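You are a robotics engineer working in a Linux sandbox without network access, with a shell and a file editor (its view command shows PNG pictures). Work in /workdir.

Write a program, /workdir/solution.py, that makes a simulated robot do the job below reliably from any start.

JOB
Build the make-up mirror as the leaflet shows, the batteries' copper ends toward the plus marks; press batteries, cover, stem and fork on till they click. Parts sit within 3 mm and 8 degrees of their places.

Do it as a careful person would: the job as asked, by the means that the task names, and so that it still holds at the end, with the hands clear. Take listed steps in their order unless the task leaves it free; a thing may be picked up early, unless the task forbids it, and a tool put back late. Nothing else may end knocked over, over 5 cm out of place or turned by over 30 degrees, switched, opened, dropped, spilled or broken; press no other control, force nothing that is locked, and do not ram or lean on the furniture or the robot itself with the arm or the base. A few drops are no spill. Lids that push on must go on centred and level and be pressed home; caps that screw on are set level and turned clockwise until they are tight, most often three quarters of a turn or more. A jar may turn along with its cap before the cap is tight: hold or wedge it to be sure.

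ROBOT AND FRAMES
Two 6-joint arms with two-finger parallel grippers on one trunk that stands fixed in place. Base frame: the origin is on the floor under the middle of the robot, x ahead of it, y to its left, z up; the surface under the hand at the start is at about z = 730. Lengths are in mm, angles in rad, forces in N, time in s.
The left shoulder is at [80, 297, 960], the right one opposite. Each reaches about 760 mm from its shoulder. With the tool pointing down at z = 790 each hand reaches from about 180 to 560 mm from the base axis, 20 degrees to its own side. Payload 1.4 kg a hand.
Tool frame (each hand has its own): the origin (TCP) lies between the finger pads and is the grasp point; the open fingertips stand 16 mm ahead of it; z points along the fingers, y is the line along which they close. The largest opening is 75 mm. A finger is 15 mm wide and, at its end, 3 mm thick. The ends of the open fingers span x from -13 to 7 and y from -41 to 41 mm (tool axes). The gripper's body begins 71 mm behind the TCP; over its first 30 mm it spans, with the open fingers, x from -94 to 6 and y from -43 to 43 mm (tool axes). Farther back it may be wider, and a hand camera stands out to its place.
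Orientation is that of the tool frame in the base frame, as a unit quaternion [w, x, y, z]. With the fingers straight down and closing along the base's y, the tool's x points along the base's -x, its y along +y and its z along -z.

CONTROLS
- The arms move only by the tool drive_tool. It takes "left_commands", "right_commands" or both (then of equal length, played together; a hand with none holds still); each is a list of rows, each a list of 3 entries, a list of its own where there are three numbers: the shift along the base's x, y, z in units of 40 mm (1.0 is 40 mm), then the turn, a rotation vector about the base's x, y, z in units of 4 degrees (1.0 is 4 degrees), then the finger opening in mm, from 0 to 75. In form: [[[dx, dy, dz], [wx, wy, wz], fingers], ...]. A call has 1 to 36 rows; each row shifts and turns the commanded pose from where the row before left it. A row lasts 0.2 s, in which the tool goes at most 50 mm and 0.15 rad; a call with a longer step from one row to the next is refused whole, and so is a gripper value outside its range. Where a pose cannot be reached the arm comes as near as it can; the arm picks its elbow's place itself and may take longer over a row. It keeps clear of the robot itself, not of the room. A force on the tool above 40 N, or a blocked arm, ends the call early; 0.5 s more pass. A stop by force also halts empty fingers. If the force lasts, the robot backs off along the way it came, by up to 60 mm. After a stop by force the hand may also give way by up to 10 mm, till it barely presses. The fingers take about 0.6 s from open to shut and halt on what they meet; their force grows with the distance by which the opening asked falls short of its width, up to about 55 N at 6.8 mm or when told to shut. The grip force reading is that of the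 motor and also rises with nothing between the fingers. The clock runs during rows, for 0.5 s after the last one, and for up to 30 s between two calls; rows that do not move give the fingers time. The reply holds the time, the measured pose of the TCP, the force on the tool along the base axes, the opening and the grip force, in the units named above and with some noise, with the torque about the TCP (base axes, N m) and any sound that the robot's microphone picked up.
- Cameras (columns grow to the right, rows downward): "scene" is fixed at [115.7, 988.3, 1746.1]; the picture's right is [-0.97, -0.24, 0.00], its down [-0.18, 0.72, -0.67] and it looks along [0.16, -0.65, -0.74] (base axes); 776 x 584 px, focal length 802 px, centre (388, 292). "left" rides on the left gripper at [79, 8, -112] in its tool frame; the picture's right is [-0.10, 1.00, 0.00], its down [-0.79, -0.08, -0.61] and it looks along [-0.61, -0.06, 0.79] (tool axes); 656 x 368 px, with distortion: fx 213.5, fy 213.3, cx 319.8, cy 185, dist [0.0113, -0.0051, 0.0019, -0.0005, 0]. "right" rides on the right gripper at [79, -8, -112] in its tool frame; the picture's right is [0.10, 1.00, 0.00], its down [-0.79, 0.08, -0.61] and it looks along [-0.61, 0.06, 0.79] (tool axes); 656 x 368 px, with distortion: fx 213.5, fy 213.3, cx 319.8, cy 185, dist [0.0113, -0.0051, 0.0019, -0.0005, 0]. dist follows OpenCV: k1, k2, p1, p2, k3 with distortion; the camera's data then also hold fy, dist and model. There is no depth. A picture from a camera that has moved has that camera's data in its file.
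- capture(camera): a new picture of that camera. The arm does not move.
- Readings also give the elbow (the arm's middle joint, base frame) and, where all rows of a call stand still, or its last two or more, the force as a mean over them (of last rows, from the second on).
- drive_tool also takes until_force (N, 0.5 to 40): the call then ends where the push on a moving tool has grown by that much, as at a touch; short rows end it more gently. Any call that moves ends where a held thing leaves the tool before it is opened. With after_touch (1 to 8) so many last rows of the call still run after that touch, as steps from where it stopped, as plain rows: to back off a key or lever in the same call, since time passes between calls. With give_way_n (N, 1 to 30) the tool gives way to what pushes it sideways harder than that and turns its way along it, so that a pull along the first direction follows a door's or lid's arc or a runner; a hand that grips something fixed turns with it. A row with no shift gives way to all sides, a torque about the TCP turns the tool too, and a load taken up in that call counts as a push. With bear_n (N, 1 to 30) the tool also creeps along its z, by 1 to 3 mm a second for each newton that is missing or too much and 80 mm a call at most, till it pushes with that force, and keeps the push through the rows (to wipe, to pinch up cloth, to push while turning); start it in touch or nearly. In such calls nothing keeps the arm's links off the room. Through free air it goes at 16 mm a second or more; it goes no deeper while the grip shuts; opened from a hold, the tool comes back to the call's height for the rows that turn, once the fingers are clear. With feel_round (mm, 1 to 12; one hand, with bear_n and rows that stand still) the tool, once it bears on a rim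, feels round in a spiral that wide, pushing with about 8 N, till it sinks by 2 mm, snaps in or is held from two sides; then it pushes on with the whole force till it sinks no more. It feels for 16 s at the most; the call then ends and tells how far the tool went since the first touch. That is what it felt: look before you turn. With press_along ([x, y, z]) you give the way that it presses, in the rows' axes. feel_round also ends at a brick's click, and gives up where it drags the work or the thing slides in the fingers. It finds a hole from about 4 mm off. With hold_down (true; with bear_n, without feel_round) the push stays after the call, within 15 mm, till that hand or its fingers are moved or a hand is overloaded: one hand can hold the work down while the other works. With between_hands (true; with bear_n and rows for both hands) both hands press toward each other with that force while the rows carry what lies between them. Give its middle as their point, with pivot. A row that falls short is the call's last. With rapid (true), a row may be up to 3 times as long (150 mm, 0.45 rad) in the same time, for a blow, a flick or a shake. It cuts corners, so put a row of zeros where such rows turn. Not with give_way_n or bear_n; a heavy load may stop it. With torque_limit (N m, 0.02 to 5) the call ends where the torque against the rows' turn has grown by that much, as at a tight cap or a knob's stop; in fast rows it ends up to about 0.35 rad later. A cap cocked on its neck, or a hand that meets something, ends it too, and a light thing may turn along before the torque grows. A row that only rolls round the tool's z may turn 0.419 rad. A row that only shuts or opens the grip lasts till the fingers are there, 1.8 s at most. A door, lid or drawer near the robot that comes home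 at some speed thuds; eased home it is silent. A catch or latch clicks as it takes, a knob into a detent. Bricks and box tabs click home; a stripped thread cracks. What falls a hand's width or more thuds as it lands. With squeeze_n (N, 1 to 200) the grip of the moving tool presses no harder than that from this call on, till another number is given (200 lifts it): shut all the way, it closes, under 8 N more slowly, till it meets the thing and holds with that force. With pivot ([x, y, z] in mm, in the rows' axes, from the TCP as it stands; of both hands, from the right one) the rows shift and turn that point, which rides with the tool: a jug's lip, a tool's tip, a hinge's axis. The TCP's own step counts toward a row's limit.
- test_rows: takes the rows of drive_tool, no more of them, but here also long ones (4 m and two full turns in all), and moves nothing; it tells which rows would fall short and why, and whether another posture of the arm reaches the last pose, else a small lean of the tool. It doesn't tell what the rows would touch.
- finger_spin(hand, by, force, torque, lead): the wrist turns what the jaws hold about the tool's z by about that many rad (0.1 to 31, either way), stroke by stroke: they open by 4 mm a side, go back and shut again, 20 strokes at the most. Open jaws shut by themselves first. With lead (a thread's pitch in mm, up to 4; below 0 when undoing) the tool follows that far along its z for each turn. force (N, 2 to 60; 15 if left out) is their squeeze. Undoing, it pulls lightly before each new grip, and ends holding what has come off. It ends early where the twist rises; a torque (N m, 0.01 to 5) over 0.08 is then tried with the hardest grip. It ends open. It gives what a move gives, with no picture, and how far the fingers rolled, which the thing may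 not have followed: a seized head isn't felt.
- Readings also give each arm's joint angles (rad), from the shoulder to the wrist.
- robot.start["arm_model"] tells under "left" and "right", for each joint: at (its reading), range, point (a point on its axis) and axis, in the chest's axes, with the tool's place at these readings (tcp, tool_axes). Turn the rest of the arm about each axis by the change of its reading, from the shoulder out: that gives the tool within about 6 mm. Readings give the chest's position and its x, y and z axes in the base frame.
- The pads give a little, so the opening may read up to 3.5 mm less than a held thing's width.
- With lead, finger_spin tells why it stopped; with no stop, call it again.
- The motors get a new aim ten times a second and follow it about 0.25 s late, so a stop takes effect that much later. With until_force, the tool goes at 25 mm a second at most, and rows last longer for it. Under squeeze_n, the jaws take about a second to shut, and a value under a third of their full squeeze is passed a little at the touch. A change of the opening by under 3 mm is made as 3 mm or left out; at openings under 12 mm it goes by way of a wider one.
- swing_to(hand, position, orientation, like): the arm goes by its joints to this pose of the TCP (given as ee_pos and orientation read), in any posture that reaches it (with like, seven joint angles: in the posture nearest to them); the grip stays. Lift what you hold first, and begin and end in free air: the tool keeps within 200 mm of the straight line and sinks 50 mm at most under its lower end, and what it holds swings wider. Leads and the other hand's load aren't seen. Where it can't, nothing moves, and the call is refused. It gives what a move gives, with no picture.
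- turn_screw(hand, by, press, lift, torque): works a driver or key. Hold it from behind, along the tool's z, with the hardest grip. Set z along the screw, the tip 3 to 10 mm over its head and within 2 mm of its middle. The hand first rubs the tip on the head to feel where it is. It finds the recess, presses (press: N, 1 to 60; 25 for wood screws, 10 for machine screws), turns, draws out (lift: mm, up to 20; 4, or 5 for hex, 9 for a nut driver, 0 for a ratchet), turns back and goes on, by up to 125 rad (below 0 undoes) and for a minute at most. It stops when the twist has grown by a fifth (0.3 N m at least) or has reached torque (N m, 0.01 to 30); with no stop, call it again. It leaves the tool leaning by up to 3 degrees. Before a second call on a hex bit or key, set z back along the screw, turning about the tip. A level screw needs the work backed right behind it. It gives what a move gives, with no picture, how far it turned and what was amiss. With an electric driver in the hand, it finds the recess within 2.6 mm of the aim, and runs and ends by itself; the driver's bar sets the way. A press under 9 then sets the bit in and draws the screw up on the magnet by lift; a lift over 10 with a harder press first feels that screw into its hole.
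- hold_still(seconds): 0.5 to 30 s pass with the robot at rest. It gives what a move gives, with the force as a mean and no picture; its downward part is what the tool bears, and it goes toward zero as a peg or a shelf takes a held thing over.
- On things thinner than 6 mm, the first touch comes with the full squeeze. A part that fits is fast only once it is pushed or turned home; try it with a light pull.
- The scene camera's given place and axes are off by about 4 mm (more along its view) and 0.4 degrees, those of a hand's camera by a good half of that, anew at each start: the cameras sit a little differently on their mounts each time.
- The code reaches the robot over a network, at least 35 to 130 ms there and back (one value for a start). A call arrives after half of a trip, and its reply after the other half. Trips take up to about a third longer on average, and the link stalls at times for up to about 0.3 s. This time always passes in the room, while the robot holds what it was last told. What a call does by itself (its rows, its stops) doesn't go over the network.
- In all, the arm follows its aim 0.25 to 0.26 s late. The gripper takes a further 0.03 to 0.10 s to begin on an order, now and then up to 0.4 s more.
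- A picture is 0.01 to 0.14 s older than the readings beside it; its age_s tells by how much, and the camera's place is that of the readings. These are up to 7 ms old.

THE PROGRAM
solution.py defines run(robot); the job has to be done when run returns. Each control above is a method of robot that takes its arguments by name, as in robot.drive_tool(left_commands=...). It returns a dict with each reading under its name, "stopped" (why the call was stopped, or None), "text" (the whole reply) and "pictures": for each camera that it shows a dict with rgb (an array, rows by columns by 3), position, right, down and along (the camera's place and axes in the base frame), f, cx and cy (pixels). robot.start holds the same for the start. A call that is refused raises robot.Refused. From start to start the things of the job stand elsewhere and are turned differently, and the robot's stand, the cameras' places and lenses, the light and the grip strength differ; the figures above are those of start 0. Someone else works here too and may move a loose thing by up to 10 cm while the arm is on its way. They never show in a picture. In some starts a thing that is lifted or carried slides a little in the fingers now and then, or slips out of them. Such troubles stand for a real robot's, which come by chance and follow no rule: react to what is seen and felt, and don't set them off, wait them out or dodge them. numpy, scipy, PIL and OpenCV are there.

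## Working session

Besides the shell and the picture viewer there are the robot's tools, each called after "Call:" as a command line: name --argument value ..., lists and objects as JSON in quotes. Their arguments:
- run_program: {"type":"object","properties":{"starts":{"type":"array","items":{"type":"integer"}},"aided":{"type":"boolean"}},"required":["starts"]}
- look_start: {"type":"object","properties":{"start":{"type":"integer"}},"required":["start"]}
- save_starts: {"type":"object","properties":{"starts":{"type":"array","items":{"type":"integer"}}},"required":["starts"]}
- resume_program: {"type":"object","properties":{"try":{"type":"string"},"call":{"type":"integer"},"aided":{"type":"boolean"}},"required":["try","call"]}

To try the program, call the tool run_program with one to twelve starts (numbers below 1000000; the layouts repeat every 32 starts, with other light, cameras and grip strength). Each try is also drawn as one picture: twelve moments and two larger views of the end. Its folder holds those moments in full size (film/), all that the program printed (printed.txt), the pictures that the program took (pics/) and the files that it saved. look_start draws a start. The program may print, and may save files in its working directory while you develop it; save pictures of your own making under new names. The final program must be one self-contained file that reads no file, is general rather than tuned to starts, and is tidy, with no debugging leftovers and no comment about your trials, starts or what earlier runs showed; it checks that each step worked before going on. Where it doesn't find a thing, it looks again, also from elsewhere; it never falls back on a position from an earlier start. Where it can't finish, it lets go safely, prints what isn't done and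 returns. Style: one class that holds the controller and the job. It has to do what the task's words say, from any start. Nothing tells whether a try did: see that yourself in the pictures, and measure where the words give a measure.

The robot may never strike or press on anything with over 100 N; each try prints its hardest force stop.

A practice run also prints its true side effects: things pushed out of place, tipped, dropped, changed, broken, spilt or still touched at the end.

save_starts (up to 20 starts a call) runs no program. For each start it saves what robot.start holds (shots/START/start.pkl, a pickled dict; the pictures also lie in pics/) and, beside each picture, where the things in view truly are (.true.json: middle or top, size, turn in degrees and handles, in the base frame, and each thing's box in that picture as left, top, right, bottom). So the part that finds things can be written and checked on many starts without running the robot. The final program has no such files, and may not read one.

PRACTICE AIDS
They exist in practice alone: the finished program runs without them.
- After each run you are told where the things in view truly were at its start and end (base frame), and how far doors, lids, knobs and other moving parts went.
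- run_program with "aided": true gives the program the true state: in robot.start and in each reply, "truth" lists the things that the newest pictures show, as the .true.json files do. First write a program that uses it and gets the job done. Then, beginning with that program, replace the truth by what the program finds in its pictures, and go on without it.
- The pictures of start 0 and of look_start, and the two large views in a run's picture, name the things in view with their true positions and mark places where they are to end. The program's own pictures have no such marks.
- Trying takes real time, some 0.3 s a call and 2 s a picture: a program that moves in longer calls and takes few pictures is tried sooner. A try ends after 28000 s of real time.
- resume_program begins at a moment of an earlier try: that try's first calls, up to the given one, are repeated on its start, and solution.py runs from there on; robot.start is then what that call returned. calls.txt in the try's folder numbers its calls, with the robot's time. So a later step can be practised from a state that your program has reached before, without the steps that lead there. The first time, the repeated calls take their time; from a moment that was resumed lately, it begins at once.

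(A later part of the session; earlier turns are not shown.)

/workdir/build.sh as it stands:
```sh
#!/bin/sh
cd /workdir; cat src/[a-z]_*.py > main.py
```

```bash
cd /workdir && cat src/d_motion.py
```

```text
# What is learnt about the robot and the room as the job goes on, as one vector with its covariance: for each arm the
# error of its foot, of its joints' zeros and of its camera's mount, and a stray error of the joints that fades as they
# move; then how far the board, the base and each part lie from where they were first put down in the model.
FOOT, ZERO, MOUNT, STRAY = ({h: slice(24 * i + 6 * k, 24 * i + 6 * k + 6) for i, h in enumerate(HANDS)} for k in range(4))
PLACE = {name: slice(48 + 6 * i, 54 + 6 * i) for i, name in enumerate(('board', 'base', *PARTS))}
STRAY_SPREAD = np.array([0.07, 0.07, 0.08, 0.13, 0.13, 0.13]) * DEG
ARM_GUESS = np.r_[0, 0, 0, 0, -0.8 * DEG, np.zeros(19)]
ARM_ROOT = np.diag(np.r_[4.5, 5, 2.5, np.array([0.3, 0.3, 0.1, 0.6, 0.5, 0.5, 2.6, 1.5, 2.4]) * DEG, 1.7, 1.7, 2.2, [0.2 * DEG] * 3, STRAY_SPREAD])
ARM_ROOT[[0, 2], 9] = 6.5, -1.2

# What keeps each arm from its orders, beside friction, is learnt apart: a standing error of each joint and the weight in the hand.
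TRAIL_SPREAD = np.r_[np.array([0.06, 0.2, 0.15, 0.12, 0.1, 0.06]) * DEG, 0]
TRAIL_NOISE = np.array([0.22, 0.22, 0.26, 0.22, 0.16, 0.17]) * DEG


def spread(place, angle):
    """A spread for each of a pose's six values, from mm and degrees; each may be one number or three."""
    return np.r_[place + np.zeros(3), angle * np.full(3, DEG)]


class Failure(Exception):
    """A step did not work out."""


class MirrorBuilder:
    """The controller and the job."""

    def __init__(self, robot):
        self.robot = robot
        self.reply = robot.start
        self.random = np.random.default_rng(0)
        self.state = np.r_[ARM_GUESS, ARM_GUESS, np.zeros(6 * len(PLACE))]
        self.doubt = np.zeros((len(self.state),) * 2)
        self.doubt[:24, :24] = self.doubt[24:48, 24:48] = ARM_ROOT @ ARM_ROOT.T
        self.commanded = {h: self.read_pose(h) for h in HANDS}
        self.order = {h: backward(h, self.commanded[h]) for h in HANDS}
        self.trail = {h: np.zeros(7) for h in HANDS}
        self.trail_doubt = {h: np.diag(TRAIL_SPREAD ** 2) for h in HANDS}
        self.last_seen_at = {h: self.motors(h) for h in HANDS}
        self.opening = {h: 75.0 for h in HANDS}
        self.grips = {kind: grips(kind) for kind in ALIKE}
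        self.things = {}
        self.lost, self.stuck, self.done = set(), set(), set()
        self.hold, self.failed_holds, self.heard_click = None, [], False
        self.seat_of = {'first battery': ('base', shift(-64, 13, 33)), 'second battery': ('base', shift(-64, -13, 33)),
                        'cover': ('base', shift(-64, 0, 22)), 'dish': ('base', shift(64, 0, 22)), 'stem': ('base', shift(z=22)),
                        'fork': ('stem', shift(z=84)), 'mirror': ('fork', shift(z=88))}
        self.put('stand', 'stand', np.eye(4))
        self.mount = {}
        for h in HANDS:
            picture = robot.capture(camera=h)['pictures'][h]
            axes = Rotation.from_matrix(np.array([picture[k] for k in ('right', 'down', 'along')]).T)
            self.mount[h] = inverse(self.commanded[h]) @ pose(axes.as_matrix(), picture['position'])

    # ------------------------------------------------------------ where the arms are

    def read_pose(self, hand):
        w, x, y, z = self.reply[hand + '_orientation']
        return pose(Rotation.from_quat([x, y, z, w]).as_matrix(), self.reply[hand + '_ee_pos'])

    def motors(self, hand):
        """The joint readings, refined by the reading of the tool's place, which has more digits."""
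        q = joints_from_reading(hand, self.reply[hand + '_joint angles'])
        at = forward(hand, q)[:3, 3]
        J = jacobian(hand, q, at)[:3]
        return q + J.T @ np.linalg.solve(J @ J.T + 2e4 * np.eye(3), self.reply[hand + '_ee_pos'] - at)

    def gap(self, hand):
        return self.reply[hand + '_finger_gap']

    def bent(self, hand):
        """The motors' angles with what the links bend beyond them."""
        q = self.motors(hand)
        lag = self.order[hand] - q
        lag[0] = np.clip(lag[0], -0.6 * DEG, 0.6 * DEG)
        return q + SAG * burden(hand, q) - GIVE * lag

    def posture(self, hand):
        """The true angles of the joints."""
        return self.bent(hand) + self.state[ZERO[hand]] + self.state[STRAY[hand]]

    def foot(self, hand, state=None):
        at = shift(*SHOULDER[hand])
        return at @ twist((self.state if state is None else state)[..., FOOT[hand]]) @ inverse(at)

    def tool(self, hand, q=None):
        """The true pose of the tool, now or in the postures q."""
        return self.foot(hand) @ forward(hand, self.posture(hand) if q is None else q)

    def solve(self, hand, T):
        return backward(hand, inverse(self.foot(hand)) @ T)

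    def eye(self, hand, state=None):
        """The camera's pose in the tool's frame."""
        return self.mount[hand] @ twist((self.state if state is None else state)[..., MOUNT[hand]])

    # ------------------------------------------------------------ where the things are

    def put(self, name, kind, T, doubt=None, anchor=None, frame=None):
        """Starts afresh on a thing's pose, with a doubt as for loosen. It rides on its anchor, a hand or a thing."""
        self.things[name] = Record(kind=kind, anchor=anchor, home=inverse(self.where(anchor)) @ T)
        if name in PLACE:
            at = PLACE[name]
            self.state[at] = self.doubt[at, :] = self.doubt[:, at] = 0
            self.loosen(name, doubt, frame)

    def loosen(self, name, doubt, frame=None):
        """Allows for a thing's having moved by about so much along and about the axes of a frame, or the room's at its middle."""
        T = self.where(name)
        frame = shift(*middle_of(self.things[name].kind, T)) if frame is None else frame
        root = untwist(inverse(T) @ frame @ twist(np.diag(doubt) * 1e-3) @ inverse(frame) @ T).T * 1e3
        self.doubt[PLACE[name], PLACE[name]] += root @ root.T

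    def where(self, name, state=None, bents=None):
        """The pose in the room of a thing or of a hand's tool: as known now, or for other states and readings."""
        state = self.state if state is None else state
        if name is None:
            return np.eye(4)
        if name in HANDS:
            q = (bents[name] if bents else self.bent(name)) + state[..., ZERO[name]] + state[..., STRAY[name]]
            return self.foot(name, state) @ forward(name, q)
        return self.where(self.things[name].anchor, state, bents) @ self.on_anchor(name, state)

    def on_anchor(self, name, state=None):
        home = self.things[name].home
        return home @ twist((self.state if state is None else state)[..., PLACE[name]]) if name in PLACE else home

    def held(self, hand):
        """The name of what the hand holds, or None."""
        return next((name for name, thing in self.things.items() if thing.anchor == hand), None)

    def known(self, name):
        """Whether a thing's place is known, and that of all it rides on."""
        return name not in self.things or name not in self.lost and self.known(self.things[name].anchor)

    def scenery(self, *but):
        """The shapes and poses of the things that are not in a hand, by name."""
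        return {name: (SHAPES[t.kind], self.where(name)) for name, t in self.things.items() if t.anchor not in HANDS and name not in but}

    # ------------------------------------------------------------ keeping clear

    def load(self, hand):
        """The balls that ride on the tool: the hand's own, and points on what it holds."""
        name = self.held(hand)
        if name is None:
            return hand_balls(hand, self.opening[hand])
        return np.vstack([hand_balls(hand, self.gap(hand)), surface_balls(self.things[name].kind, self.on_anchor(name))])

    def balls(self, hand, q, on_tool):
        centres, radii = arm_balls(hand, q, on_tool)
        return carry(self.foot(hand), centres), radii

    def clearance(self, hand, q, on_tool=None, scenery=None, alone=False, cap=35.0, give=0.0):
        """For each posture, how far the arm is from the table and the board (lowered by give), from the things,
        from its own shoulder and, unless alone, from the other arm."""
        centres, radii = self.balls(hand, q, self.load(hand) if on_tool is None else on_tool)
        least = np.minimum((centres[..., 2] - radii).min(-1) - TABLE + give, cap)
        for name, (shape, T) in (self.scenery() if scenery is None else scenery).items():
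            T = shift(z=-give) @ T if name == 'board' else T
            corners = carry(T, shape.corners)
            near = ((centres > corners.min(0) - cap - radii[:, None]) & (centres < corners.max(0) + cap + radii[:, None])).all(-1)
            i, j = np.nonzero(near)
            local = carry(inverse(T), centres[i, j])
            near = np.maximum(local - shape.high, shape.low - local).max(1) - radii[j] < least[i]
            i, j, local = i[near], j[near], local[near]
            for k in range(0, len(i), 20000):
                np.minimum.at(least, i[k:k + 20000], distance(shape, local[k:k + 20000]) - radii[j[k:k + 20000]])
        few = np.flatnonzero((radii > 12) | (np.arange(len(radii)) % 7 == 0))
        low, outer = few[few < len(ARM_BALLS[1])], few[few >= len(ARM_BALLS[1]) + len(ARM_BALLS[2])]
        apart = norm(centres[:, low, None] - centres[:, None, outer]) - radii[low, None] - radii[outer]
        least = np.minimum(least, np.where(apart < 0, apart, cap).min((1, 2)))
        if not alone:
            other = other_hand(hand)
            theirs, their_radii = self.balls(other, self.posture(other), self.load(other))
            for k in np.flatnonzero((their_radii > 12) | (np.arange(len(theirs)) % 7 == 0)):
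                least = np.minimum(least, (norm(centres[:, few] - theirs[k]) - radii[few]).min(-1) - their_radii[k] - 25)
        return least

    def between(self, hand, a, b, step=35.0):
        """Postures from a (left out) to b, such that the tool goes at most about so far from one to the next."""
        T = forward(hand, a + np.linspace(0, 1, 13)[:, None] * (b - a))
        d = untwist(inverse(T[:-1]) @ T[1:])
        count = int(np.ceil(max(norm(d[:, :3]).max(), norm(d[:, 3:]).max() * 320, 0.01) * 12 / step))
        return a + np.linspace(0, 1, count + 1)[1:, None] * (b - a)

    def route(self, hand, goal, margin=28.0):
        """Postures by way of which the arm gets to the goal with room to spare, or None."""
        start, on_tool, scenery = self.posture(hand), self.load(hand), self.scenery()
        ends = np.array([start, goal])
        room, tips = self.clearance(hand, ends), self.tool(hand, ends)[:, :3, 3]
        if room[1] < 0:
            return None

        def free(a, b):
            path = self.between(hand, a, b, 20)
            away = norm(self.tool(hand, path)[:, None, :3, 3] - tips)
            return (self.clearance(hand, path, on_tool, scenery) >= np.minimum(margin, (room - 2 + 0.2 * away).min(1))).all()

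        if free(start, goal):
            return [goal]
        blend = self.random.choice([0, 0, 0.3, 0.5, 0.7, 1, 1], (500, 1))
        raised = self.random.uniform(0, 1, (500, 1))
        vias = start + blend * (goal - start) + self.random.normal(size=(500, 6)) * 0.35 * raised
        vias[:, 1:3] += raised * (np.array([0.0, 1.5]) - vias[:, 1:3])
        vias = np.vstack([vias, *(self.solve(hand, shift(z=steps(20, 120, 20)) @ T) for T in self.tool(hand, ends))])
        vias = vias[leeway(vias) > -0.02]
        vias = vias[self.clearance(hand, vias, on_tool, scenery) >= margin]
        firsts, lasts = (list(islice((v for v in vias[np.argsort(norm(vias - end) + 0.7 * norm(vias - far))[:120:3]] if free(end, v)), 10))
                         for end, far in ((start, goal), (goal, start)))
        ways = [[a, goal] for a in firsts] + [[b, goal] for b in lasts] + [[a, b, goal] for a in firsts for b in lasts]
        ways += [[a, HIGH + (swing, 0, 0, 0, 0, 0), b, goal] for a in firsts[:3] for b in lasts[:3] for swing in (a[0], b[0])]
        for way in sorted(ways, key=lambda w: norm(np.diff([start] + w, axis=0)).sum() + 0.1 * len(w)):
            if all(free(a, b) for a, b in zip([start] + way, way)):
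                return way
        return None

    # ------------------------------------------------------------ moving

    def send(self, hand, orders, opening=None, rest=1, **options):
        """Sends these angles to the motors, one set a row; tells whether all rows ran."""
        if opening is not None:
            self.opening[hand] = float(np.clip(opening, 0, 75))
        rows = []
        for goal in list(orders) + [None] * rest:
            goal = self.order[hand] if goal is None else np.clip(goal, LOWEST - SLACK, HIGHEST + SLACK)
            for q in self.between(hand, self.order[hand], goal, 45):
                T, last = forward(hand, q), self.commanded[hand]
                turned = Rotation.from_matrix(T[:3, :3] @ last[:3, :3].T).as_rotvec()
                rows.append([((T[:3, 3] - last[:3, 3]) / 40).tolist(), (turned / (4 * DEG)).tolist(), self.opening[hand]])
                self.order[hand], self.commanded[hand] = q, T
        for k in range(0, len(rows), 36):
            self.reply = self.robot.drive_tool(**{hand + '_commands': rows[k:k + 36]}, **options)
            self.heard_click |= 'snap' in self.reply['text']
            if self.reply['stopped'] or 'short by' in self.reply['text']:
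                self.take_over(hand)
                return False
        return True

    def take_over(self, hand):
        """After rows that did not run as told, makes the pose that the tool has its commanded one."""
        T = self.read_pose(hand)
        if not self.reply['stopped']:
            with suppress(self.robot.Refused):
                self.reply = self.robot.swing_to(hand=hand, position=self.reply[hand + '_ee_pos'], orientation=self.reply[hand + '_orientation'])
        self.commanded[hand], self.order[hand] = T, backward(hand, T)

    def leaning(self, hand, q, point):
        """How far the motors have to be told beyond the posture q for the point to push down with one newton."""
        return -jacobian(hand, q, carry(inverse(self.foot(hand)), point[None])[0])[2] / STIFFNESS

    def trailing(self, hand, q):
        """The matrix that turns what is learnt of an arm into how far its joints stay behind their orders in the posture q."""
        name = self.held(hand)
        load = middle_of(self.things[name].kind, self.tool(hand, q) @ self.on_anchor(name)) if name else None
        return np.c_[np.eye(6), -self.leaning(hand, q, load) if name else np.zeros(6)]

    def order_for(self, hand, q, heading):
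        """What the motors have to be told for the joints to come to rest at q, each from the side that its heading gives."""
        torques = burden(hand, q)
        friction = (FRICTION + LOAD_FRICTION * np.abs(torques)) * (1 + GIVE) * heading
        return q - self.state[ZERO[hand]] - self.state[STRAY[hand]] - SAG * torques + friction + self.trailing(hand, q) @ self.trail[hand]

    def follow(self, hand, path, opening=None, free=False, **options):
        """Follows the postures of a path. If it runs slowly through free air, it teaches how the joints trail."""
        start = turned = last = self.posture(hand)
        heading, orders = np.zeros(6), []
        for q in path:
            moves = np.abs(q - last) > 0.15 * DEG
            turned = np.where(moves & (np.sign(q - last) != heading), last, turned)
            heading, last = np.where(moves, np.sign(q - last), heading), np.where(moves, q, last)
            orders.append(self.order_for(hand, np.where(heading, q, start), heading))
        if not self.send(hand, orders, opening, **options):
            raise Failure('the %s arm was held up' % hand)
        now, doubt = self.posture(hand), self.trail_doubt[hand]
        doubt += np.diag(np.square(TRAIL_SPREAD)) * min(0.01 + 0.3 * norm(now - start), 0.3)
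        ran = free & ((now - turned) * heading > 0.25 * DEG) & ((last - turned) * heading > 0.5 * DEG)
        H, error = self.trailing(hand, now)[ran], (path[-1] - now)[ran]
        cover = H @ doubt @ H.T + np.diag(TRAIL_NOISE[ran] ** 2)
        gain, limit = doubt @ H.T @ np.linalg.inv(cover), 2.5 * np.sqrt(np.diag(cover))
        self.trail[hand] += gain @ np.clip(error, -limit, limit)
        doubt -= gain @ H @ doubt

    def line(self, hand, start, goal, step):
        """The postures on the tool's straight way from one pose (left out) to another."""
        d = untwist(inverse(start) @ goal)
        count = int(max(norm(d[:3]), 200 * norm(d[3:])) / step) + 1
        return self.solve(hand, start @ twist(np.linspace(0, 1, count + 1)[1:, None] * d))

    def glide(self, hand, T, step=5.0, free=True, **options):
        self.follow(hand, self.line(hand, self.tool(hand), T, step), free=free, **options)

    def travel(self, hand, goal, opening=None):
        way = self.route(hand, goal)
        if way is None and self.park(other_hand(hand)):
            way = self.route(hand, goal)
        if way is None:
            raise Failure('no free way for the %s arm' % hand)
        legs = [self.between(hand, a, b) for a, b in zip([self.posture(hand)] + way, way)]
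        last = self.between(hand, legs[-1][-2] if len(legs[-1]) > 1 else ([self.posture(hand)] + way)[-2], goal, 12)
        self.follow(hand, np.vstack([np.vstack(legs)[:-1], last]), opening)

    def park(self, hand):
        """Takes an arm out of the other's way; tells whether it had to move."""
        goal = HIGH + (0.75 if hand == 'left' else -0.75, 0, 0, 0, 0, 0)
        if np.abs(self.posture(hand) - goal).max() < 0.1 or self.route(hand, goal) is None:
            return False
        self.travel(hand, goal)
        return True
```

```bash
cd /workdir && cat src/e_look.py src/f_plan.py
```

```text
    # ------------------------------------------------------------ looking

    def outlook(self, hand, **picture):
        """A view from where the hand is now."""
        view = Record(hand=hand, bents={h: self.bent(h) for h in HANDS}, gaps={h: self.gap(h) for h in HANDS}, scores={}, **picture)
        self.aim(view)
        return view

    def snap(self, hand):
        return self.outlook(hand, **develop(self.robot.capture(camera=hand)['pictures'][hand]))

    def camera(self, view, state):
        return self.where(view.hand, state, view.bents) @ self.eye(view.hand, state)

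    def aim(self, *views):
        """Works out where views were taken from and what stood in their way."""
        for view in views:
            view.camera = self.camera(view, self.state)
            view.screens = [(h, finger_shape(view.gaps[h]), self.where(h, None, view.bents), 2.0) for h in HANDS]
            view.screens += [(name, SHAPES[t.kind], self.where(name, None, view.bents), 1.0 if t.anchor in HANDS else -0.5)
                             for name, t in self.things.items() if t.kind in SCREENING and self.known(name)]
            other = other_hand(view.hand)
            centres, radii = self.balls(other, view.bents[other] + self.state[ZERO[other]], hand_balls(other, 0))
            view.balls = np.c_[centres, radii][radii > 10]

    def learn(self, view, name):
        """Fits a thing in a view and corrects all that is known by it. Tells whether it is there; None if it is hidden."""
        kind = self.things[name].kind
        states = self.state + np.vstack([np.zeros(len(self.state)), 1e-4 * np.eye(len(self.state))])
        M = inverse(self.camera(view, states)) @ self.where(name, states, view.bents)
        H = untwist(inverse(M[0]) @ M[1:]).T / 1e-4
        cover = H @ self.doubt @ H.T + np.diag((spread(0.2, 0.25) if name in PARTS else spread((0.1, 0.1, 0.2), 0.03)) ** 2)
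        terms = [(view, name, SHAPES[kind], M[0], np.eye(4))]
        fit = register(terms, cover, self.random)
        for wider in (2, 4):
            if fit.support >= 25 and fit.score < 1.35 * LEAST_SCORE[kind]:
                fit = max(fit, register(terms, wider * cover, self.random), key=lambda f: f.score)
        view.scores[name] = fit.score, fit.support
        if fit.support < 25 or fit.score < LEAST_SCORE[kind]:
            return None if fit.support < 25 else False
        gain = self.doubt @ H.T @ np.linalg.inv(cover)
        self.state += gain @ untwist(fit.pose)
        self.doubt -= gain @ (cover - np.linalg.inv(np.linalg.inv(cover) + 0.5 * fit.information)) @ gain.T
        self.aim(view)
        return True

    def absorb(self, view, *names):
        """Learns from the board, the base and the named parts in a view that was taken after the arms had moved on."""
        for hand in HANDS:
            at, moved = STRAY[hand], norm(view.bents[hand] - self.last_seen_at[hand])
            if moved > 0.002:
                kept = 0.92 * np.exp(-moved / 0.6)
                self.last_seen_at[hand] = view.bents[hand]
                self.state[at] *= kept
                self.doubt[at, :] *= kept
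                self.doubt[:, at] *= kept
                self.doubt[at, at] += (1 - kept ** 2) * np.diag(STRAY_SPREAD ** 2)
        self.aim(view)
        view.shows = {name: self.learn(view, name) for name in dict.fromkeys(('board', 'base', *names))
                      if name in self.things and self.known(name)}

    def look(self, hand, *names):
        view = self.snap(hand)
        self.absorb(view, *names)
        return view

    def viewpoints(self, hand, target, near, far, lowest=40 * DEG, highest=90 * DEG, wide=0.4, count=6000):
        """Random postures in which the camera has the target in the part of its picture that the fingers leave free."""
        draw = self.random.uniform
        toward = turn(2, draw(0, 2 * PI, count)) @ turn(1, PI / 2 + np.arcsin(draw(np.sin(lowest), np.sin(highest), count)))
        cameras = shift(*target) @ toward @ turn(2, draw(0, 2 * PI, count)) @ shift(z=-draw(near, far, count))
        cameras = cameras @ turn(0, -draw(0.15, 0.45, count)) @ turn(1, draw(-wide, wide, count))
        q = self.solve(hand, cameras @ inverse(self.eye(hand)))
        ok = leeway(q) > 0.05
        return q[ok], cameras[ok]

    def first_free(self, hand, q, cost, margin=30.0, **options):
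        """The cheapest of the postures that has room around it, or None."""
        order = np.argsort(cost)
        for k in range(0, min(len(order), 600), 60):
            chunk = order[k:k + 60]
            free = chunk[self.clearance(hand, q[chunk], **options) >= margin]
            if len(free):
                return q[free[0]]
        return None

    def watch(self, hand, name, points, near, far, lowest, highest, unlike=()):
        """Brings a camera to where it shows the points of a thing, from another side than the given eyes; tells whether it could."""
        target = points.mean(0)
        q, cameras = self.viewpoints(hand, target, near, far, lowest, highest, 0.65, 12000)
        rays = cameras[:, :3, 3] - target
        cost = 0.004 * norm(rays) + 0.15 * norm(q - self.posture(hand))
        for eye in unlike:
            cost += 1.5 * (unit(rays) @ unit(eye - target)) ** 2
        order = np.argsort(cost + self.random.exponential(0.5, len(cost)))[:900]
        order = order[self.clearance(hand, q[order]) >= 25][:60]
        view = self.outlook(hand)
        view.screens = [screen for screen in view.screens if screen[0] != hand]
        for k in order:
            view.camera = cameras[k]
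            cost[k] += 3 * (1 - unscreened(view, carry(inverse(view.camera), points), name).mean())
        for k in order[np.argsort(cost[order])][:4]:
            if self.route(hand, q[k]):
                self.travel(hand, q[k], None if self.held(hand) else 0)
                return True
        return False

    # ------------------------------------------------------------ the survey

    def survey(self):
        """Finds the board, learns the errors of both arms from views of it, and returns those views."""
        self.put('unknown', 'unknown', np.eye(4))
        views = []
        for hand, side in zip(HANDS, (1, -1)):
            self.park(other_hand(hand))
            self.travel(hand, self.solve(hand, shift(310, 120 * side, 960) @ turn(1, PI)), opening=0)
            views.append(self.snap(hand))
        self.put('board', 'board', find_board(views), spread((25, 25, 0), (0, 0, 6)))
        for view in views:
            self.absorb(view)
        board = self.where('board')
        self.put('base', 'base', board @ shift(0, 20), spread((1.5, 1.5, 0), (0, 0, 0.5)), 'board')
        self.put('fittings', 'fittings', board, anchor='board')
        self.put('rack', 'rack', board @ RACK, anchor='board')
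        self.put('mirror', 'mirror', board @ RACK @ shift(z=59), spread(1, 1.5), 'board')
        return views + self.sweep()

    def sweep(self):
        """Views of the whole board, each hand's from postures as unlike as may be."""
        views = []
        for hand, side in zip(HANDS[::-1], (1, -1)):
            self.park(other_hand(hand))
            taken = [self.posture(hand)]
            for along in (0, 110, 220, 290, 220, 110, 0):
                target = carry(self.where('board'), np.array([[along * side, 0, 0]]))[0]
                q, _ = self.viewpoints(hand, target, 280, 380, 48 * DEG)
                novelty = norm((q[:, None] - np.array(taken)) * (1, 1, 1, 1, 1, 0.6)).min(1)
                goal = self.first_free(hand, q, -np.minimum(novelty, 1.2) + 0.15 * norm(q - taken[-1]))
                if goal is not None and self.route(hand, goal):
                    self.travel(hand, goal, None if self.held(hand) else 0)
                    views.append(self.look(hand))
                    taken.append(goal)
        return views

    def spot(self, views, name, around=None, reach=0):
        """Seeks a part or the base in views and notes where it lies; tells whether it showed."""
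        kind = PARTS.get(name, name)
        self.aim(*views)
        board = self.where('board')
        known = [board @ RACK @ shift(z=59)] * (name == 'mirror') + ([self.seat_near(name)] if name in self.stuck else [])
        fits = seek(views, board, name, kind, self.random, around, reach, known) if views else []
        if not fits or fits[0].score < 0.9 * LEAST_SCORE[kind]:
            return False
        self.put(name, kind, fits[0].pose, spread((2.5, 2.5, 1.5), 3), 'board')
        self.lost.discard(name)
        return True

    def nearer_hand(self, point):
        """The hand that is best placed to look at a point; the other is taken out of its way."""
        near, far = sorted(HANDS, key=lambda h: norm(point - SHOULDER[h]) + 1000 * bool(self.held(h)))
        self.park(far)
        return near

    def inspect(self, name, *others):
        """Takes two close looks at a part from different sides; tells whether one of them showed it."""
        points, views = surface_balls(PARTS[name], self.where(name))[:, :3], []
        hand = self.nearer_hand(points.mean(0))
        for _ in range(2):
            if self.watch(hand, name, points[::1 + len(points) // 30], 160, 280, 20 * DEG, 70 * DEG, [v.camera[:3, 3] for v in views]):
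                views.append(self.look(hand, *others, name))
        return any(view.shows[name] for view in views)

    def find(self, name, around=None):
        """Looks for a part or the base: near a point or where it was last, and then all over the board."""
        self.lost.add(name)
        if around is None and name in self.things:
            around = middle_of(self.things[name].kind, self.where(name))
        if around is not None:
            points, views = np.r_[around[:2], BOARD + 15] + np.vstack([circle(r, 0, 8) for r in (35, 90)]), []
            hand = self.nearer_hand(around)
            for _ in range(3):
                if self.watch(hand, name, points, 270, 370, 45 * DEG, 90 * DEG, [v.camera[:3, 3] for v in views]):
                    views.append(self.look(hand))
            if self.spot(views, name, around, 135):
                return
        if not self.spot(self.sweep(), name):
            raise Failure('the %s was not found' % name)

    def take_stock(self, views):
        """Finds the leaflet and the loose parts in the views."""
        board = self.where('board')
        self.aim(*views)
        self.put('leaflet', 'leaflet', find_leaflet(views, board, self.random), anchor='board')
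        for name in ('fork', 'stem', 'dish', 'cover', 'first battery', 'second battery'):
            if not self.spot(views, name):
                self.lost.add(name)
        del self.things['unknown']

    # ------------------------------------------------------------ planning

    def seats(self, name):
        """The poses in which a part sits right."""
        on, place = self.seat_of[name]
        return self.where(on) @ place @ ALIKE[PARTS[name]]

    def strain(self, hand, tools, lift):
        """A cost for tool poses, by their tilt and by the joints' leeway there, when lifted and when drawn back."""
        room = leeway(self.solve(hand, np.stack([tools, shift(z=lift) @ tools, tools @ shift(z=-BACK)]))).min(0) + 0.04
        tilt = np.arccos(np.clip(-tools[..., 2, 2], -1, 1))
        return np.where(room > 0, 0.8 * tilt ** 2 + 0.06 / (np.abs(room) + 0.04), np.inf)

    def crowding(self, hand, tools, openings, lift, scenery):
        """A cost for tool poses by how near they bring the empty hand to the things around."""
        costs = np.zeros(len(tools))
        for opening in np.unique(openings):
            T, on_tool = tools[openings == opening], hand_balls(hand, opening)
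            room = np.full(len(T), 9.0)
            for stop in (T, T @ shift(z=-BACK / 3), T @ shift(z=-BACK), shift(z=lift) @ T):
                i = room > 1
                room[i] = np.minimum(room[i], self.clearance(hand, self.solve(hand, stop[i]), on_tool, scenery, True, 9.0, 4.0))
            costs[openings == opening] = np.where(room > 1, 4 / np.maximum(room, 1) - 4 / 9, np.inf)
        return costs

    def sunk(self, tools, openings):
        """How far the tools have to be drawn back so that the open fingertips stay just off the ground."""
        x, side, out = grid((-3, 7), (-1, 1), (0, 2.5))
        tips = np.stack(np.broadcast_arrays(x, side * (openings[..., None] / 2 + out), 16.0), -1)
        tips = carry(tools, tips)
        short = (ground(self.where('board'), tips) + 0.6 - tips[..., 2]).max(-1)
        return np.maximum(short, 0) / np.maximum(-tools[..., 2, 2], 0.2)

    def cheapest(self, hand, tools, openings, costs, lift, scenery):
        """Of each row of tool poses the cheapest that has room: its cost with strain and crowding, and its column."""
        tries = np.full(costs.shape, np.inf)
        ok = np.isfinite(costs)
        tries[ok] = costs[ok] + self.strain(hand, tools[ok], lift)
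        best, columns = np.full(len(tools), np.inf), np.zeros(len(tools), int)
        for column in np.argsort(tries, 1).T[:8]:
            bounds = tries[np.arange(len(column)), column]
            i = np.flatnonzero(bounds < np.minimum(best - 0.3, best.min() + 2.5))
            j = column[i]
            total = bounds[i] + self.crowding(hand, tools[i, j], openings[i, j], lift, scenery)
            columns[i], best[i] = np.where(total < best[i], j, columns[i]), np.minimum(total, best[i])
        return best, columns

    def picks(self, hand, name, T, holds, askew=False):
        """The ways to take a part that has the pose T: holds with their costs, and the tool's pose and opening for each.
        If askew, the fingers may also come at it aslant, so that it turns to them as they shut."""
        kind = PARTS[name]
        roll, yaw, more = grid(*(SLANTS[kind] if askew else ((0,), (0,))), HANDLING[kind].take * np.array([1, 0.6, 0.35]))
        depths, openings = holds['depth'][:, None], np.minimum(holds['width'][:, None] + np.rint(more), 75)
        tools = T @ holds['pose'][:, None] @ shift(z=depths) @ turn(0, roll * DEG) @ turn(2, yaw * DEG) @ shift(z=-depths)
        back = self.sunk(tools, openings)
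        tools = tools @ shift(z=-back)
        costs = holds['cost'][:, None] + 0.07 * np.hypot(roll, yaw) + 1.2 * (1 - more / more.max()) + 0.15 * np.maximum(depths + back - 11, 0) ** 2
        eyes = (tools @ shift(z=-BACK / 2) @ self.eye(hand))[..., :3, 3]
        costs += 1.5 * screened(SHAPES['stand'], eyes.reshape(-1, 3), middle_of(kind, T), 8.0).reshape(costs.shape)
        for failed in self.failed_holds:
            costs += 2.0 * (failed.hand == hand) * (norm(untwist(inverse(failed.tool) @ tools) / spread(15, 25)) < 1)
        scenery = self.scenery(name)
        if kind != 'dish':
            scenery[name] = SHAPES[kind], T
        costs, j = self.cheapest(hand, tools, openings, np.where(depths + back < 14, costs, np.inf), HANDLING[kind].frees, scenery)
        i = np.flatnonzero(np.isfinite(costs))
        holds = holds[i]
        holds['cost'], holds['pose'] = costs[i], holds['pose'] @ shift(z=-back[i, j[i]])
        return Record(hand=hand, holds=holds, tools=tools[i, j[i]], openings=openings[i, j[i]])

    def placings(self, hand, name, places, holds, seated):
        """For each hold, the cost of letting the part go at the best of the places, and which place that is."""
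        how = HANDLING[PARTS[name]]
        tools = places[None] @ holds['pose'][:, None]
        openings = np.minimum(holds['width'] + how.leave, 75)[:, None] + np.zeros(len(places))
        fine = holds['seats'][:, None] if seated else self.sunk(tools, openings) < 0.8
        blind = seated * 1.5 * ramp((tools @ self.eye(hand))[..., 2, 2], -0.5, 0)
        return self.cheapest(hand, tools, openings, np.where(fine, holds['cost'][:, None] + blind, np.inf),
                             how.sinks + HOVER if seated else HOVER, self.scenery(name))

    def spots(self, name, count=600):
        """Poses in which the part can be set down on the board, away from all else."""
        kind, draw = PARTS[name], self.random.uniform
        rests = np.array([rest for rest, _ in RESTS[kind]])[self.random.integers(len(RESTS[kind]), size=count)]
        if kind in ('battery', 'stem'):
            rolls = turn(0, draw(-1, 1, count) * (0.9 if kind == 'battery' else PI) * (np.abs(rests[:, 2, 3]) > 1))
            rests = shift(z=rests[:, 2, 3]) @ rolls @ shift(z=-rests[:, 2, 3]) @ rests
        spots = self.where('board') @ shift(draw(-290, 290, count), draw(-125, 125, count)) @ turn(2, draw(0, 2 * PI, count)) @ rests
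        points = carry(spots, surface_balls(kind, np.eye(4))[:, :3])
        free = (np.abs(carry(inverse(self.where('board')), points)[..., :2]) < (320, 140)).all((1, 2))
        for shape, T in self.scenery(name, 'board').values():
            free[free] = distance(shape, carry(inverse(T), points[free])).min(1) > 18
        return spots[free]

    def best_move(self, name, starts, places, seated):
        moves = [Record(cost=np.inf)]
        for start in starts:
            if len(start.holds):
                costs, where = self.placings(start.hand, name, places, start.holds, seated)
                k = np.argmin(costs)
                moves.append(Record(cost=costs[k], hand=start.hand, hold=start.holds[k], tool=start.tools[k], opening=start.openings[k],
                                    goal=places[where[k]], seated=seated))
        return min(moves, key=lambda m: m.cost)

    def best_detour(self, name, starts):
        """The best move to a spot from which the part is easier to seat."""
        grips, spots, ends = self.grips[PARTS[name]], self.spots(name), {}
        for hand in HANDS:
            costs = self.placings(hand, name, self.seats(name), grips, True)[0]
            ends[hand] = grips[np.isfinite(costs)]
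            ends[hand]['cost'] = costs[np.isfinite(costs)]

        def guess(hand, holds):
            holds = holds[np.argsort(holds['cost'] + self.random.exponential(3.0, len(holds)))[:120]]
            tools = spots[:, None] @ holds['pose']
            costs = self.strain(hand, tools, HOVER) + holds['cost'] + np.where(self.sunk(tools, holds['width'] + 10) < 1.5, 0, np.inf)
            return costs.min(1, initial=99.0)

        guesses = np.min([guess(s.hand, s.holds) for s in starts], 0) + np.min([guess(h, ends[h]) for h in HANDS], 0)
        moves = [Record(cost=np.inf)]
        for spot in spots[np.argsort(guesses)[:8]]:
            moves.append(self.best_move(name, starts, spot[None], False))
            moves[-1].cost += DETOUR + min(self.picks(h, name, spot, ends[h]).holds['cost'].min(initial=30.0) for h in HANDS if len(ends[h]))
        return min(moves, key=lambda m: m.cost)

    def plan_move(self, name):
        """The best next move of a part: with which hand and hold, and whether to its seat or to a spot on the way there."""
        kind, holder = PARTS[name], self.things[name].anchor
        best = Record(cost=np.inf)
        for askew in (False, True):
            if holder in HANDS:
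                holds = np.array([self.hold])
                holds['pose'], holds['cost'] = inverse(self.on_anchor(name)), 0
                starts = [Record(hand=holder, holds=holds, tools=[None], openings=[None])]
            else:
                starts = [self.picks(h, name, self.where(name), self.grips[kind], askew) for h in HANDS]
            best = min(best, self.best_move(name, starts, self.seats(name), True), key=lambda m: m.cost)
            if best.cost > DETOUR + 1.2 and kind in RESTS and any(len(s.holds) for s in starts):
                best = min(best, self.best_detour(name, starts), key=lambda m: m.cost)
            if best.cost < 6:
                break
        if np.isinf(best.cost):
            raise Failure('no hand can move the %s' % name)
        return best
```

```bash
cd /workdir && cat src/g_hand.py src/h_job.py dev.py; cat resume.txt
```

```text
    # ------------------------------------------------------------ taking and letting go

    def grip(self, hand, opening, **options):
        self.send(hand, [], opening, rest=3, **options)

    def settle(self, hand, goal, within, away, tries=5):
        """Brings the TCP to within so much of a pose (along the tool's axes), coming anew from a pose farther away if need be."""
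        self.glide(hand, goal)
        for _ in range(tries):
            if norm((inverse(goal) @ self.tool(hand))[:3, 3] / within) < 1:
                break
            self.glide(hand, away)
            self.glide(hand, goal)

    def farthest(self, hand, poses):
        """The posture for the last of the tool poses that the arm can take with as much room as at the first."""
        q = self.solve(hand, poses)
        room = self.clearance(hand, q, alone=True)
        return q[max(np.flatnonzero((leeway(q) > -0.04) & (room > min(room[0] - 1, 15))), default=0)]

    def take(self, name, move):
        """Picks a part up as planned, and checks that the fingers have it."""
        hand, kind = move.hand, PARTS[name]
        how, in_part = HANDLING[kind], inverse(self.where(name)) @ move.tool

        def tool(back=0.0):
            T = self.where(name) @ in_part
            return T @ shift(z=-back - self.sunk(T, np.array(move.opening)))

        self.failed_holds.append(move)
        self.opening[hand] = move.opening
        self.travel(hand, self.farthest(hand, tool(steps(BACK, BACK + 20, 10))), move.opening)
        self.loosen(name, spread((1, 1, 0.2), (0.3, 0.3, 1)))
        if self.look(hand, name).shows[name] is False:
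            self.lost.add(name)
            raise Failure('the %s is not where it was' % name)
        self.settle(hand, tool(24), (2.5, 1.5, 4), tool(38))
        if self.look(hand, name).shows[name] is False:
            self.lost.add(name)
            raise Failure('the %s is not where it was' % name)
        self.settle(hand, tool(24), (3.5, 2.5, 6), tool(38)) if norm((inverse(tool(24)) @ self.tool(hand))[:2, 3]) > 3 else None
        self.glide(hand, tool(), free=False)
        off = untwist(inverse(self.tool(hand)) @ self.where(name) @ move.hold['pose']) * (1, 0, 1, 0, 1, 0)
        self.grip(hand, 0, squeeze_n=how.squeeze)
        self.hold = move.hold.copy()
        if not self.gripped(hand):
            self.grip(hand, move.opening)
            self.lost.add(name)
            raise Failure('the fingers missed the %s' % name)
        self.put(name, kind, self.tool(hand) @ twist(off) @ inverse(move.hold['pose']), spread((1, 0.4, 1), (1.5, 2.5, 1.5)), hand, self.tool(hand))
        self.trail[hand][-1], self.trail_doubt[hand][-1], self.trail_doubt[hand][:, -1] = how.weight, 0, 0
        self.trail_doubt[hand][-1, -1] = (0.4 * how.weight) ** 2
        self.follow(hand, self.line(hand, self.tool(hand), self.tool(hand, self.farthest(hand, shift(z=how.frees + steps(0, 20, 5)) @ self.tool(hand))), 5.0))
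        self.check_hold(name)

    def gripped(self, hand):
        return -4.5 < self.gap(hand) - self.hold['width'] < 2.5 and self.gap(hand) > 0.8

    def check_hold(self, name, *others):
        """Makes sure that a part is still in the hand and sees how it lies there, in a view that is returned."""
        hand = self.things[name].anchor
        for slide in (1, 8):
            if self.gap(hand) < max(self.hold['width'] - 6, 0.8):
                self.put(name, PARTS[name], settled(self.where('board'), PARTS[name], self.where(name)), spread(9, 9), 'board')
                self.lost.add(name)
                raise Failure('the %s slipped out of the fingers' % name)
            self.loosen(name, slide * spread((0.7, 0.1, 0.7), (0.3, 1.5, 0.3)), self.tool(hand))
            view = self.look(hand, *others, name)
            if view.shows[name] is not False:
                break
        return view

    def let_go(self, name, anchor, doubt):
        hand, kind = self.things[name].anchor, PARTS[name]
        T = self.where(name)
        self.grip(hand, min(self.gap(hand) + HANDLING[kind].leave + 1, 75))
        self.put(name, kind, T, doubt, anchor)
        self.glide(hand, self.tool(hand) @ shift(z=-BACK))

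    def holding_at(self, name, T):
        """The tool's pose at which the held part has the pose T."""
        return T @ inverse(self.on_anchor(name))

    def set_down(self, name, spot):
        """Lays the held part on the board."""
        hand = self.things[name].anchor
        self.travel(hand, self.farthest(hand, self.holding_at(name, shift(z=HOVER + steps(0, 20, 10)) @ spot)))
        self.check_hold(name)
        self.glide(hand, self.holding_at(name, shift(z=HOVER) @ spot))
        self.glide(hand, self.holding_at(name, shift(z=-3) @ spot), 3.0, free=False)
        self.let_go(name, 'board', spread((2, 2, 1), 3))
        if not self.look(hand, name).shows[name]:
            self.lost.add(name)

    # ------------------------------------------------------------ fitting

    def seat_near(self, name):
        """Of the poses in which a part sits right, that which is turned least from how it is."""
        seats = self.seats(name)
        return seats[np.argmin(norm(untwist(inverse(seats) @ self.where(name))[:, 3:]))]

    def offset(self, name):
        """How far a part is from its seat, along and about the seat's axes."""
        on, place = self.seat_of[name]
        frame = self.where(on) @ place
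        return untwist(inverse(frame) @ self.where(name) @ inverse(self.seat_near(name)) @ frame)

    def over_seat(self, name, height, aside=(0, 0)):
        """The tool's pose at which the held part is so high over its seat."""
        return self.holding_at(name, shift(*aside, height) @ self.seat_near(name))

    def support(self, name):
        """The parts on which a part's seat rests, from the lowest up."""
        on = self.seat_of[name][0]
        return (*self.support(on), on) if on in PARTS else ()

    def second_eye(self, name):
        """Brings the free hand's camera to where it shows the held part and its seat from the side; tells whether it could."""
        hand, kind = self.things[name].anchor, PARTS[name]
        points = np.vstack([surface_balls(kind, T)[:, :3] for T in (self.seat_near(name), self.where(name))])
        points = points[norm(points - self.seat_near(name)[:3, 3]) < (80 if kind == 'mirror' else 50)]
        eye = (self.tool(hand) @ self.eye(hand))[:3, 3]
        return self.watch(other_hand(hand), name, points[::1 + len(points) // 30], 150, 300, 15 * DEG, 60 * DEG, [eye])

    def peck(self, name, aside):
        """Lowers the held part gently toward its seat; tells whether it went in. If not, it is lifted again."""
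        hand, sinks = self.things[name].anchor, HANDLING[PARTS[name]].sinks
        for _ in range(6):
            self.glide(hand, self.over_seat(name, sinks + 4, aside), 4.0)
            if norm((self.where(name) - self.seat_near(name))[:2, 3] - aside) < 1.3:
                break
            self.glide(hand, self.over_seat(name, sinks + HOVER, aside))
        self.glide(hand, self.over_seat(name, sinks - 8, aside), 4.0, free=False)
        if self.offset(name)[2] < sinks - 3:
            self.glide(hand, self.over_seat(name, -2, aside), 4.0, free=False)
            if self.offset(name)[2] < min(sinks - 3, 7):
                return True
        self.glide(hand, self.over_seat(name, sinks + HOVER, aside), free=False)
        return False

    def insert(self, name, goal):
        """Brings the held part into its seat, as far as it goes without force."""
        hand, how = self.things[name].anchor, HANDLING[PARTS[name]]
        other, support = other_hand(hand), self.support(name)
        self.travel(hand, self.farthest(hand, self.holding_at(name, shift(z=how.sinks + HOVER + steps(0, 20, 10)) @ goal)))
        watched = False
        for attempt in range(12):
            self.loosen('base', spread((0.4, 0.4, 0), (0, 0, 0.2)))
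            views = [self.check_hold(name, *support)]
            if attempt == 0:
                self.glide(hand, self.over_seat(name, how.sinks + HOVER))
                views.append(self.look(hand, *support, name))
            unsure = not views[-1].shows['base'] or not views[-1].shows[name] or name in ('stem', 'fork')
            if not watched and (unsure or attempt >= 2):
                watched = self.second_eye(name)
            if watched:
                views.append(self.look(other, *support, name))
            if not any(view.shows['base'] for view in views):
                self.lost.add('base')
                raise Failure('the base is not where it was')
            if self.peck(name, self.random.normal(size=2) * 0.15 * attempt):
                return
        raise Failure('the %s does not go into its seat' % name)

    def press(self, hand, point, most):
        """Presses down at a point, harder step by step, until it clicks or the force is the most allowed."""
        q, order, start = self.posture(hand), self.order[hand], self.tool(hand)
        local = carry(inverse(start), point[None])
        for force in PRESSES:
            goal = order + force * self.leaning(hand, q, point)
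            room = self.clearance(hand, goal[None] + self.state[ZERO[hand]], hand_balls(hand, 0) + (0, 0, 0, 0), self.scenery(*set(self.things) - {'stand'}), give=500)
            if self.heard_click or force > most or room[0] < 5 or (np.abs(goal - (LOWEST + HIGHEST) / 2) > (HIGHEST - LOWEST) / 2 + SLACK).any():
                break
            if not self.send(hand, [goal], rest=2) or norm(carry(self.tool(hand), local)[0, :2] - point[:2]) > 6:
                break
        self.send(hand, [self.order_for(hand, self.posture(hand), 0)] if self.order[hand] is not order else [])

    def push_home(self, name):
        """Presses a part that lies in its seat with the shut fingertips."""
        kind = PARTS[name]
        point = self.where(name)[:3, 3] + (0, 0, HANDLING[kind].top) if kind == 'battery' else carry(self.where(name), np.array([[0, 0, HANDLING[kind].top]]))[0]
        in_room = point - self.where(name)[:3, 3]
        way, lean, spin = grid(steps(0, 330, 30), steps(0, 50, 5), steps(0, 345, 15))
        tools = turn(2, way * DEG) @ turn(1, lean * DEG) @ turn(2, spin * DEG) @ DOWN @ shift(-2, 0, -16)
        options = []
        for hand in HANDS:
            costs, j = self.cheapest(hand, (shift(*point) @ shift(z=7) @ tools)[None], np.zeros((1, len(tools))), (lean * 0.02)[None], HOVER, self.scenery())
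            options.append((costs[0], hand, tools[j[0]]))
        cost, hand, tool = min(options, key=lambda option: option[0])
        if np.isinf(cost):
            raise Failure('no hand can press the %s' % name)

        def over(height):
            return shift(*self.where(name)[:3, 3] + in_room) @ shift(z=height) @ tool

        self.park(other_hand(hand))
        self.opening[hand] = 0
        self.travel(hand, self.farthest(hand, over(HOVER + steps(0, 20, 10))), 0)
        self.look(hand, *self.support(name), name)
        self.settle(hand, over(6), (2, 1.5, 4), over(16))
        self.glide(hand, over(-3), 3.0, free=False)
        self.press(hand, carry(self.tool(hand), np.array([[2, 0, 16]]))[0], PRESSES[-1])
        self.glide(hand, over(HOVER + 5), free=False)
        self.glide(hand, self.tool(hand) @ shift(z=-20))

    def seat(self, name, goal):
        """Puts the held part into its seat and presses on it as hard as the hold bears."""
        hand = self.things[name].anchor
        self.heard_click = False
        self.insert(name, goal)
        self.press(hand, self.where(name)[:3, 3], HANDLING[PARTS[name]].bears)
        self.stuck.discard(name)
        self.let_go(name, self.seat_of[name][0], spread(1, 1.5))
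        self.look(hand, *self.support(name), name)

    def finish(self, name):
        """Presses a part that lies in its seat until it has clicked or, if it is not one that clicks, checks how it sits."""
        kind = PARTS[name]
        self.stuck.add(name)
        if HANDLING[kind].top:
            if not self.heard_click:
                self.push_home(name)
            if not self.heard_click:
                raise Failure('the %s does not click' % name)
            self.put(name, kind, self.seat_near(name), spread(0.4, 0.7), self.seat_of[name][0], self.seat_near(name))
        elif not self.inspect(name, *self.support(name)):
            self.lost.add(name)
            raise Failure('the %s is not where it was left' % name)
        elif norm(self.offset(name)[:3]) > 2.8 or norm(self.offset(name)[3:]) > 7.5 * DEG:
            raise Failure('the %s does not sit right' % name)
        self.done.add(name)

    # ------------------------------------------------------------ the job

    def back_off(self):
        """Takes each hand that is close to something away from it."""
        for hand in HANDS:
            if self.clearance(hand, self.posture(hand)[None], alone=True)[0] < 12:
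                away = steps(0, BACK, 15)
                poses = shift(z=away) @ self.tool(hand) if self.held(hand) else self.tool(hand) @ shift(z=-away)
                with suppress(Failure):
                    self.glide(hand, self.tool(hand, self.farthest(hand, poses)), free=False)

    def advance(self, name):
        """Takes the next step toward having a part in its seat."""
        for lost in ('base', name):
            if lost in self.lost:
                return self.find(lost)
        if self.things[name].anchor == self.seat_of[name][0] and name not in self.stuck:
            return self.finish(name)
        move = self.plan_move(name)
        if self.things[name].anchor not in HANDS:
            self.take(name, move)
        elif move.seated:
            self.seat(name, move.goal)
        else:
            self.set_down(name, move.goal)

    def install(self, name):
        """Gets a part into its seat, trying anew after each trouble; tells whether it is there."""
        self.failed_holds, troubles = [], 0
        for _ in range(30):
            if name in self.done or troubles > 7:
                break
            try:
                self.advance(name)
            except Failure:
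                troubles += 1
                self.back_off()
        return name in self.done

    def build(self):
        self.take_stock(self.survey())
        for name in PARTS:
            if not self.install(name):
                break
        for hand in HANDS:
            self.park(hand)
"""development wrapper: records pictures and replies"""
from main import *
import main
import pickle,time,copy,traceback,sys,os,glob
np.set_printoptions(suppress=True,precision=1,linewidth=170)
class Rec:
    def __init__(s,r,n=0): s.r=r;s.start=r.start;s.Refused=r.Refused;s.n=n;s.calls=[]
    def __getattr__(s,name):
        def f(**k):
            x=getattr(s.r,name)(**k);s.n+=1;s.last=x
            extra=[l[:150] for l in x['text'].split('\n') if not l.startswith(KNOWN) and 'heard: snap'!=l] if name!='capture' else []
            if extra or x['stopped']: print('  ',s.n,'TEXT',extra,x['stopped'])
            s.calls.append((s.n,name,k,{a:b for a,b in x.items() if a!='pictures'}));return x
        return f
KNOWN=('time_s','left_','right_','chest','left joints','right joints')
class Dev(MirrorBuilder):
    def __init__(s,robot,resume=None):
        s.log=[];s.moves=[];s.t0=time.time()
        if resume:
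            d=pickle.load(open(resume,'rb'));n=d.pop('n');vars(s).update(d);s.robot=Rec(robot,n)
            s.grips={k:grips(k) for k in ALIKE}
        else: super().__init__(Rec(robot))
    def memory(s): return {k:v for k,v in vars(s).items() if k not in('robot','log','moves','grips','t0','survey','take_stock')}
    def checkpoint(s,label,quiet=False):
        pickle.dump(dict(s.memory(),n=s.robot.n,reply={k:x for k,x in s.reply.items() if k!='pictures'}),open('ck_%d.pkl'%s.robot.n,'wb'))
        if not quiet: print('#',s.robot.n,label,'t=%.0f'%s.reply['time_s'])
    def say(s,*a): print(' ',s.robot.n,*a)
    def off(s,name): return s.offset(name)/spread(1,1)
    def advance(s,name):
        s.checkpoint(name,True)
        try: return super().advance(name)
        except Failure as e: s.say('TROUBLE',e);raise
    def install(s,name):
        r=super().install(name);s.say(name,'DONE' if r else 'FAILED',s.off(name) if name in s.things else '','t=%.0f'%s.reply['time_s']);return r
    def plan_move(s,name):
        m=super().plan_move(name);tl=lambda T:np.arccos(min(1,-T[2,2]))/DEG
        if m.tool is not None or not m.seated: s.say('plan',name[:6],m.hand[0],'w%d'%m.hold['width'],'tilt',m.tool is not None and int(tl(m.tool)),int(tl(m.goal@m.hold['pose'])),'cost %.1f'%m.cost,'seat' if m.seated else 'spot')
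        return m
    def peck(s,name,aside):
        s.trace=[];r=super().peck(name,aside);s.say('peck',r,len(s.trace),*[x[:3] for x in s.trace[-3:]],s.trace[-1][3:]);s.trace=None;return r
    def glide(s,h,*a,**k):
        super().glide(h,*a,**k)
        if getattr(s,'trace',None) is not None: s.trace.append(s.off(s.held(h)))
    def press(s,h,point,most):
        s.forces=[];super().press(h,point,most);s.say('press',s.heard_click,[int(f) for f in s.forces])
    def send(s,h,*a,**k):
        r=super().send(h,*a,**k)
        if hasattr(s,'forces'): s.forces.append(s.reply[h+'_contact_force'][2])
        return r
    def spot(s,views,name,*a):
        r=super().spot(views,name,*a)
        if a or not r: s.say('spot',name,r,r and middle_of(s.things[name].kind,s.where(name)))
        return r
    def second_eye(s,name):
        r=super().second_eye(name)
        if not r: s.say('no second eye')
        return r
    def snap(s,h):
        v=super().snap(h);s.log.append(v);v.picture=s.robot.last['pictures'][h];v.truth=s.robot.last.get('truth');v.reply={k:x for k,x in s.reply.items() if k!='pictures'};v.call=s.robot.n
        v.before=(s.state.copy(),s.doubt.copy(),copy.deepcopy(s.things));return v
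    def absorb(s,v,*names):
        super().absorb(v,*names);v.names=names;v.after={n:(t.kind,s.where(n)) for n,t in s.things.items()};v.cam=v.camera.copy();v.scr=[(n,T,g) for n,_,T,g in v.screens]
    def follow(s,h,path,*a,**k):
        super().follow(h,path,*a,**k);s.moves.append((s.robot.n,h,path,s.posture(h),s.trail[h].copy(),k.get('free',False),s.tool(h)[:3,3]-s.tool(h,path[-1])[:3,3]))
    def dump(s):
        views=[{k:x for k,x in vars(v).items() if k not in('image','maps','screens')} for v in s.log]
        for v in views: v['picture']=dict(v['picture'],rgb=cv2.imencode('.jpg',np.asarray(v['picture']['rgb'],np.uint8),[cv2.IMWRITE_JPEG_QUALITY,99,cv2.IMWRITE_JPEG_SAMPLING_FACTOR,0x111111])[1].tobytes())
        pickle.dump(dict(views=views,memory=s.memory(),calls=s.robot.calls,moves=s.moves,start={k:v for k,v in s.robot.start.items() if k!='pictures'}),open('data.pkl','wb'))
        print('real %.0f s'%(time.time()-s.t0))
def start(robot):
    """a fresh builder, or that of the checkpoint which fits the moment resumed"""
    if robot.start.get('time_s',9)<1: return Dev(robot)
    return Dev(robot,open('/workdir/resume.txt').read().strip())
def sc(v): return ' '.join('%s %.2f/%d'%(k[:5],a,b) for k,(a,b) in v.scores.items())

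def job(robot):
    s=start(robot)
    try:
        if 'board' in s.things: s.survey=lambda:None;s.take_stock=lambda v:None
        s.build()
    except Exception: traceback.print_exc(file=sys.stdout)
    s.dump()
/workdir/cache/ck.pkl
```

```bash
cd /workdir && ./build.sh && python -c "import main, dev" && ls runs | tail -8 && df -h /workdir /tmp && free -m && du -sh runs shots
```

```text
022_start39
022_start44
023_start34
024_start34
025_start32
025_start33
025_start35
025_start37
Filesystem      Size  Used Avail Use% Mounted on
/dev/vda        252G  2.5G   79G   4% /
/dev/vda        252G  2.5G   79G   4% /
               total        used        free      shared  buff/cache   available
Mem:            3984         376        3495          13         333        3608
Swap:              0           0           0
870M	runs
131M	shots
```

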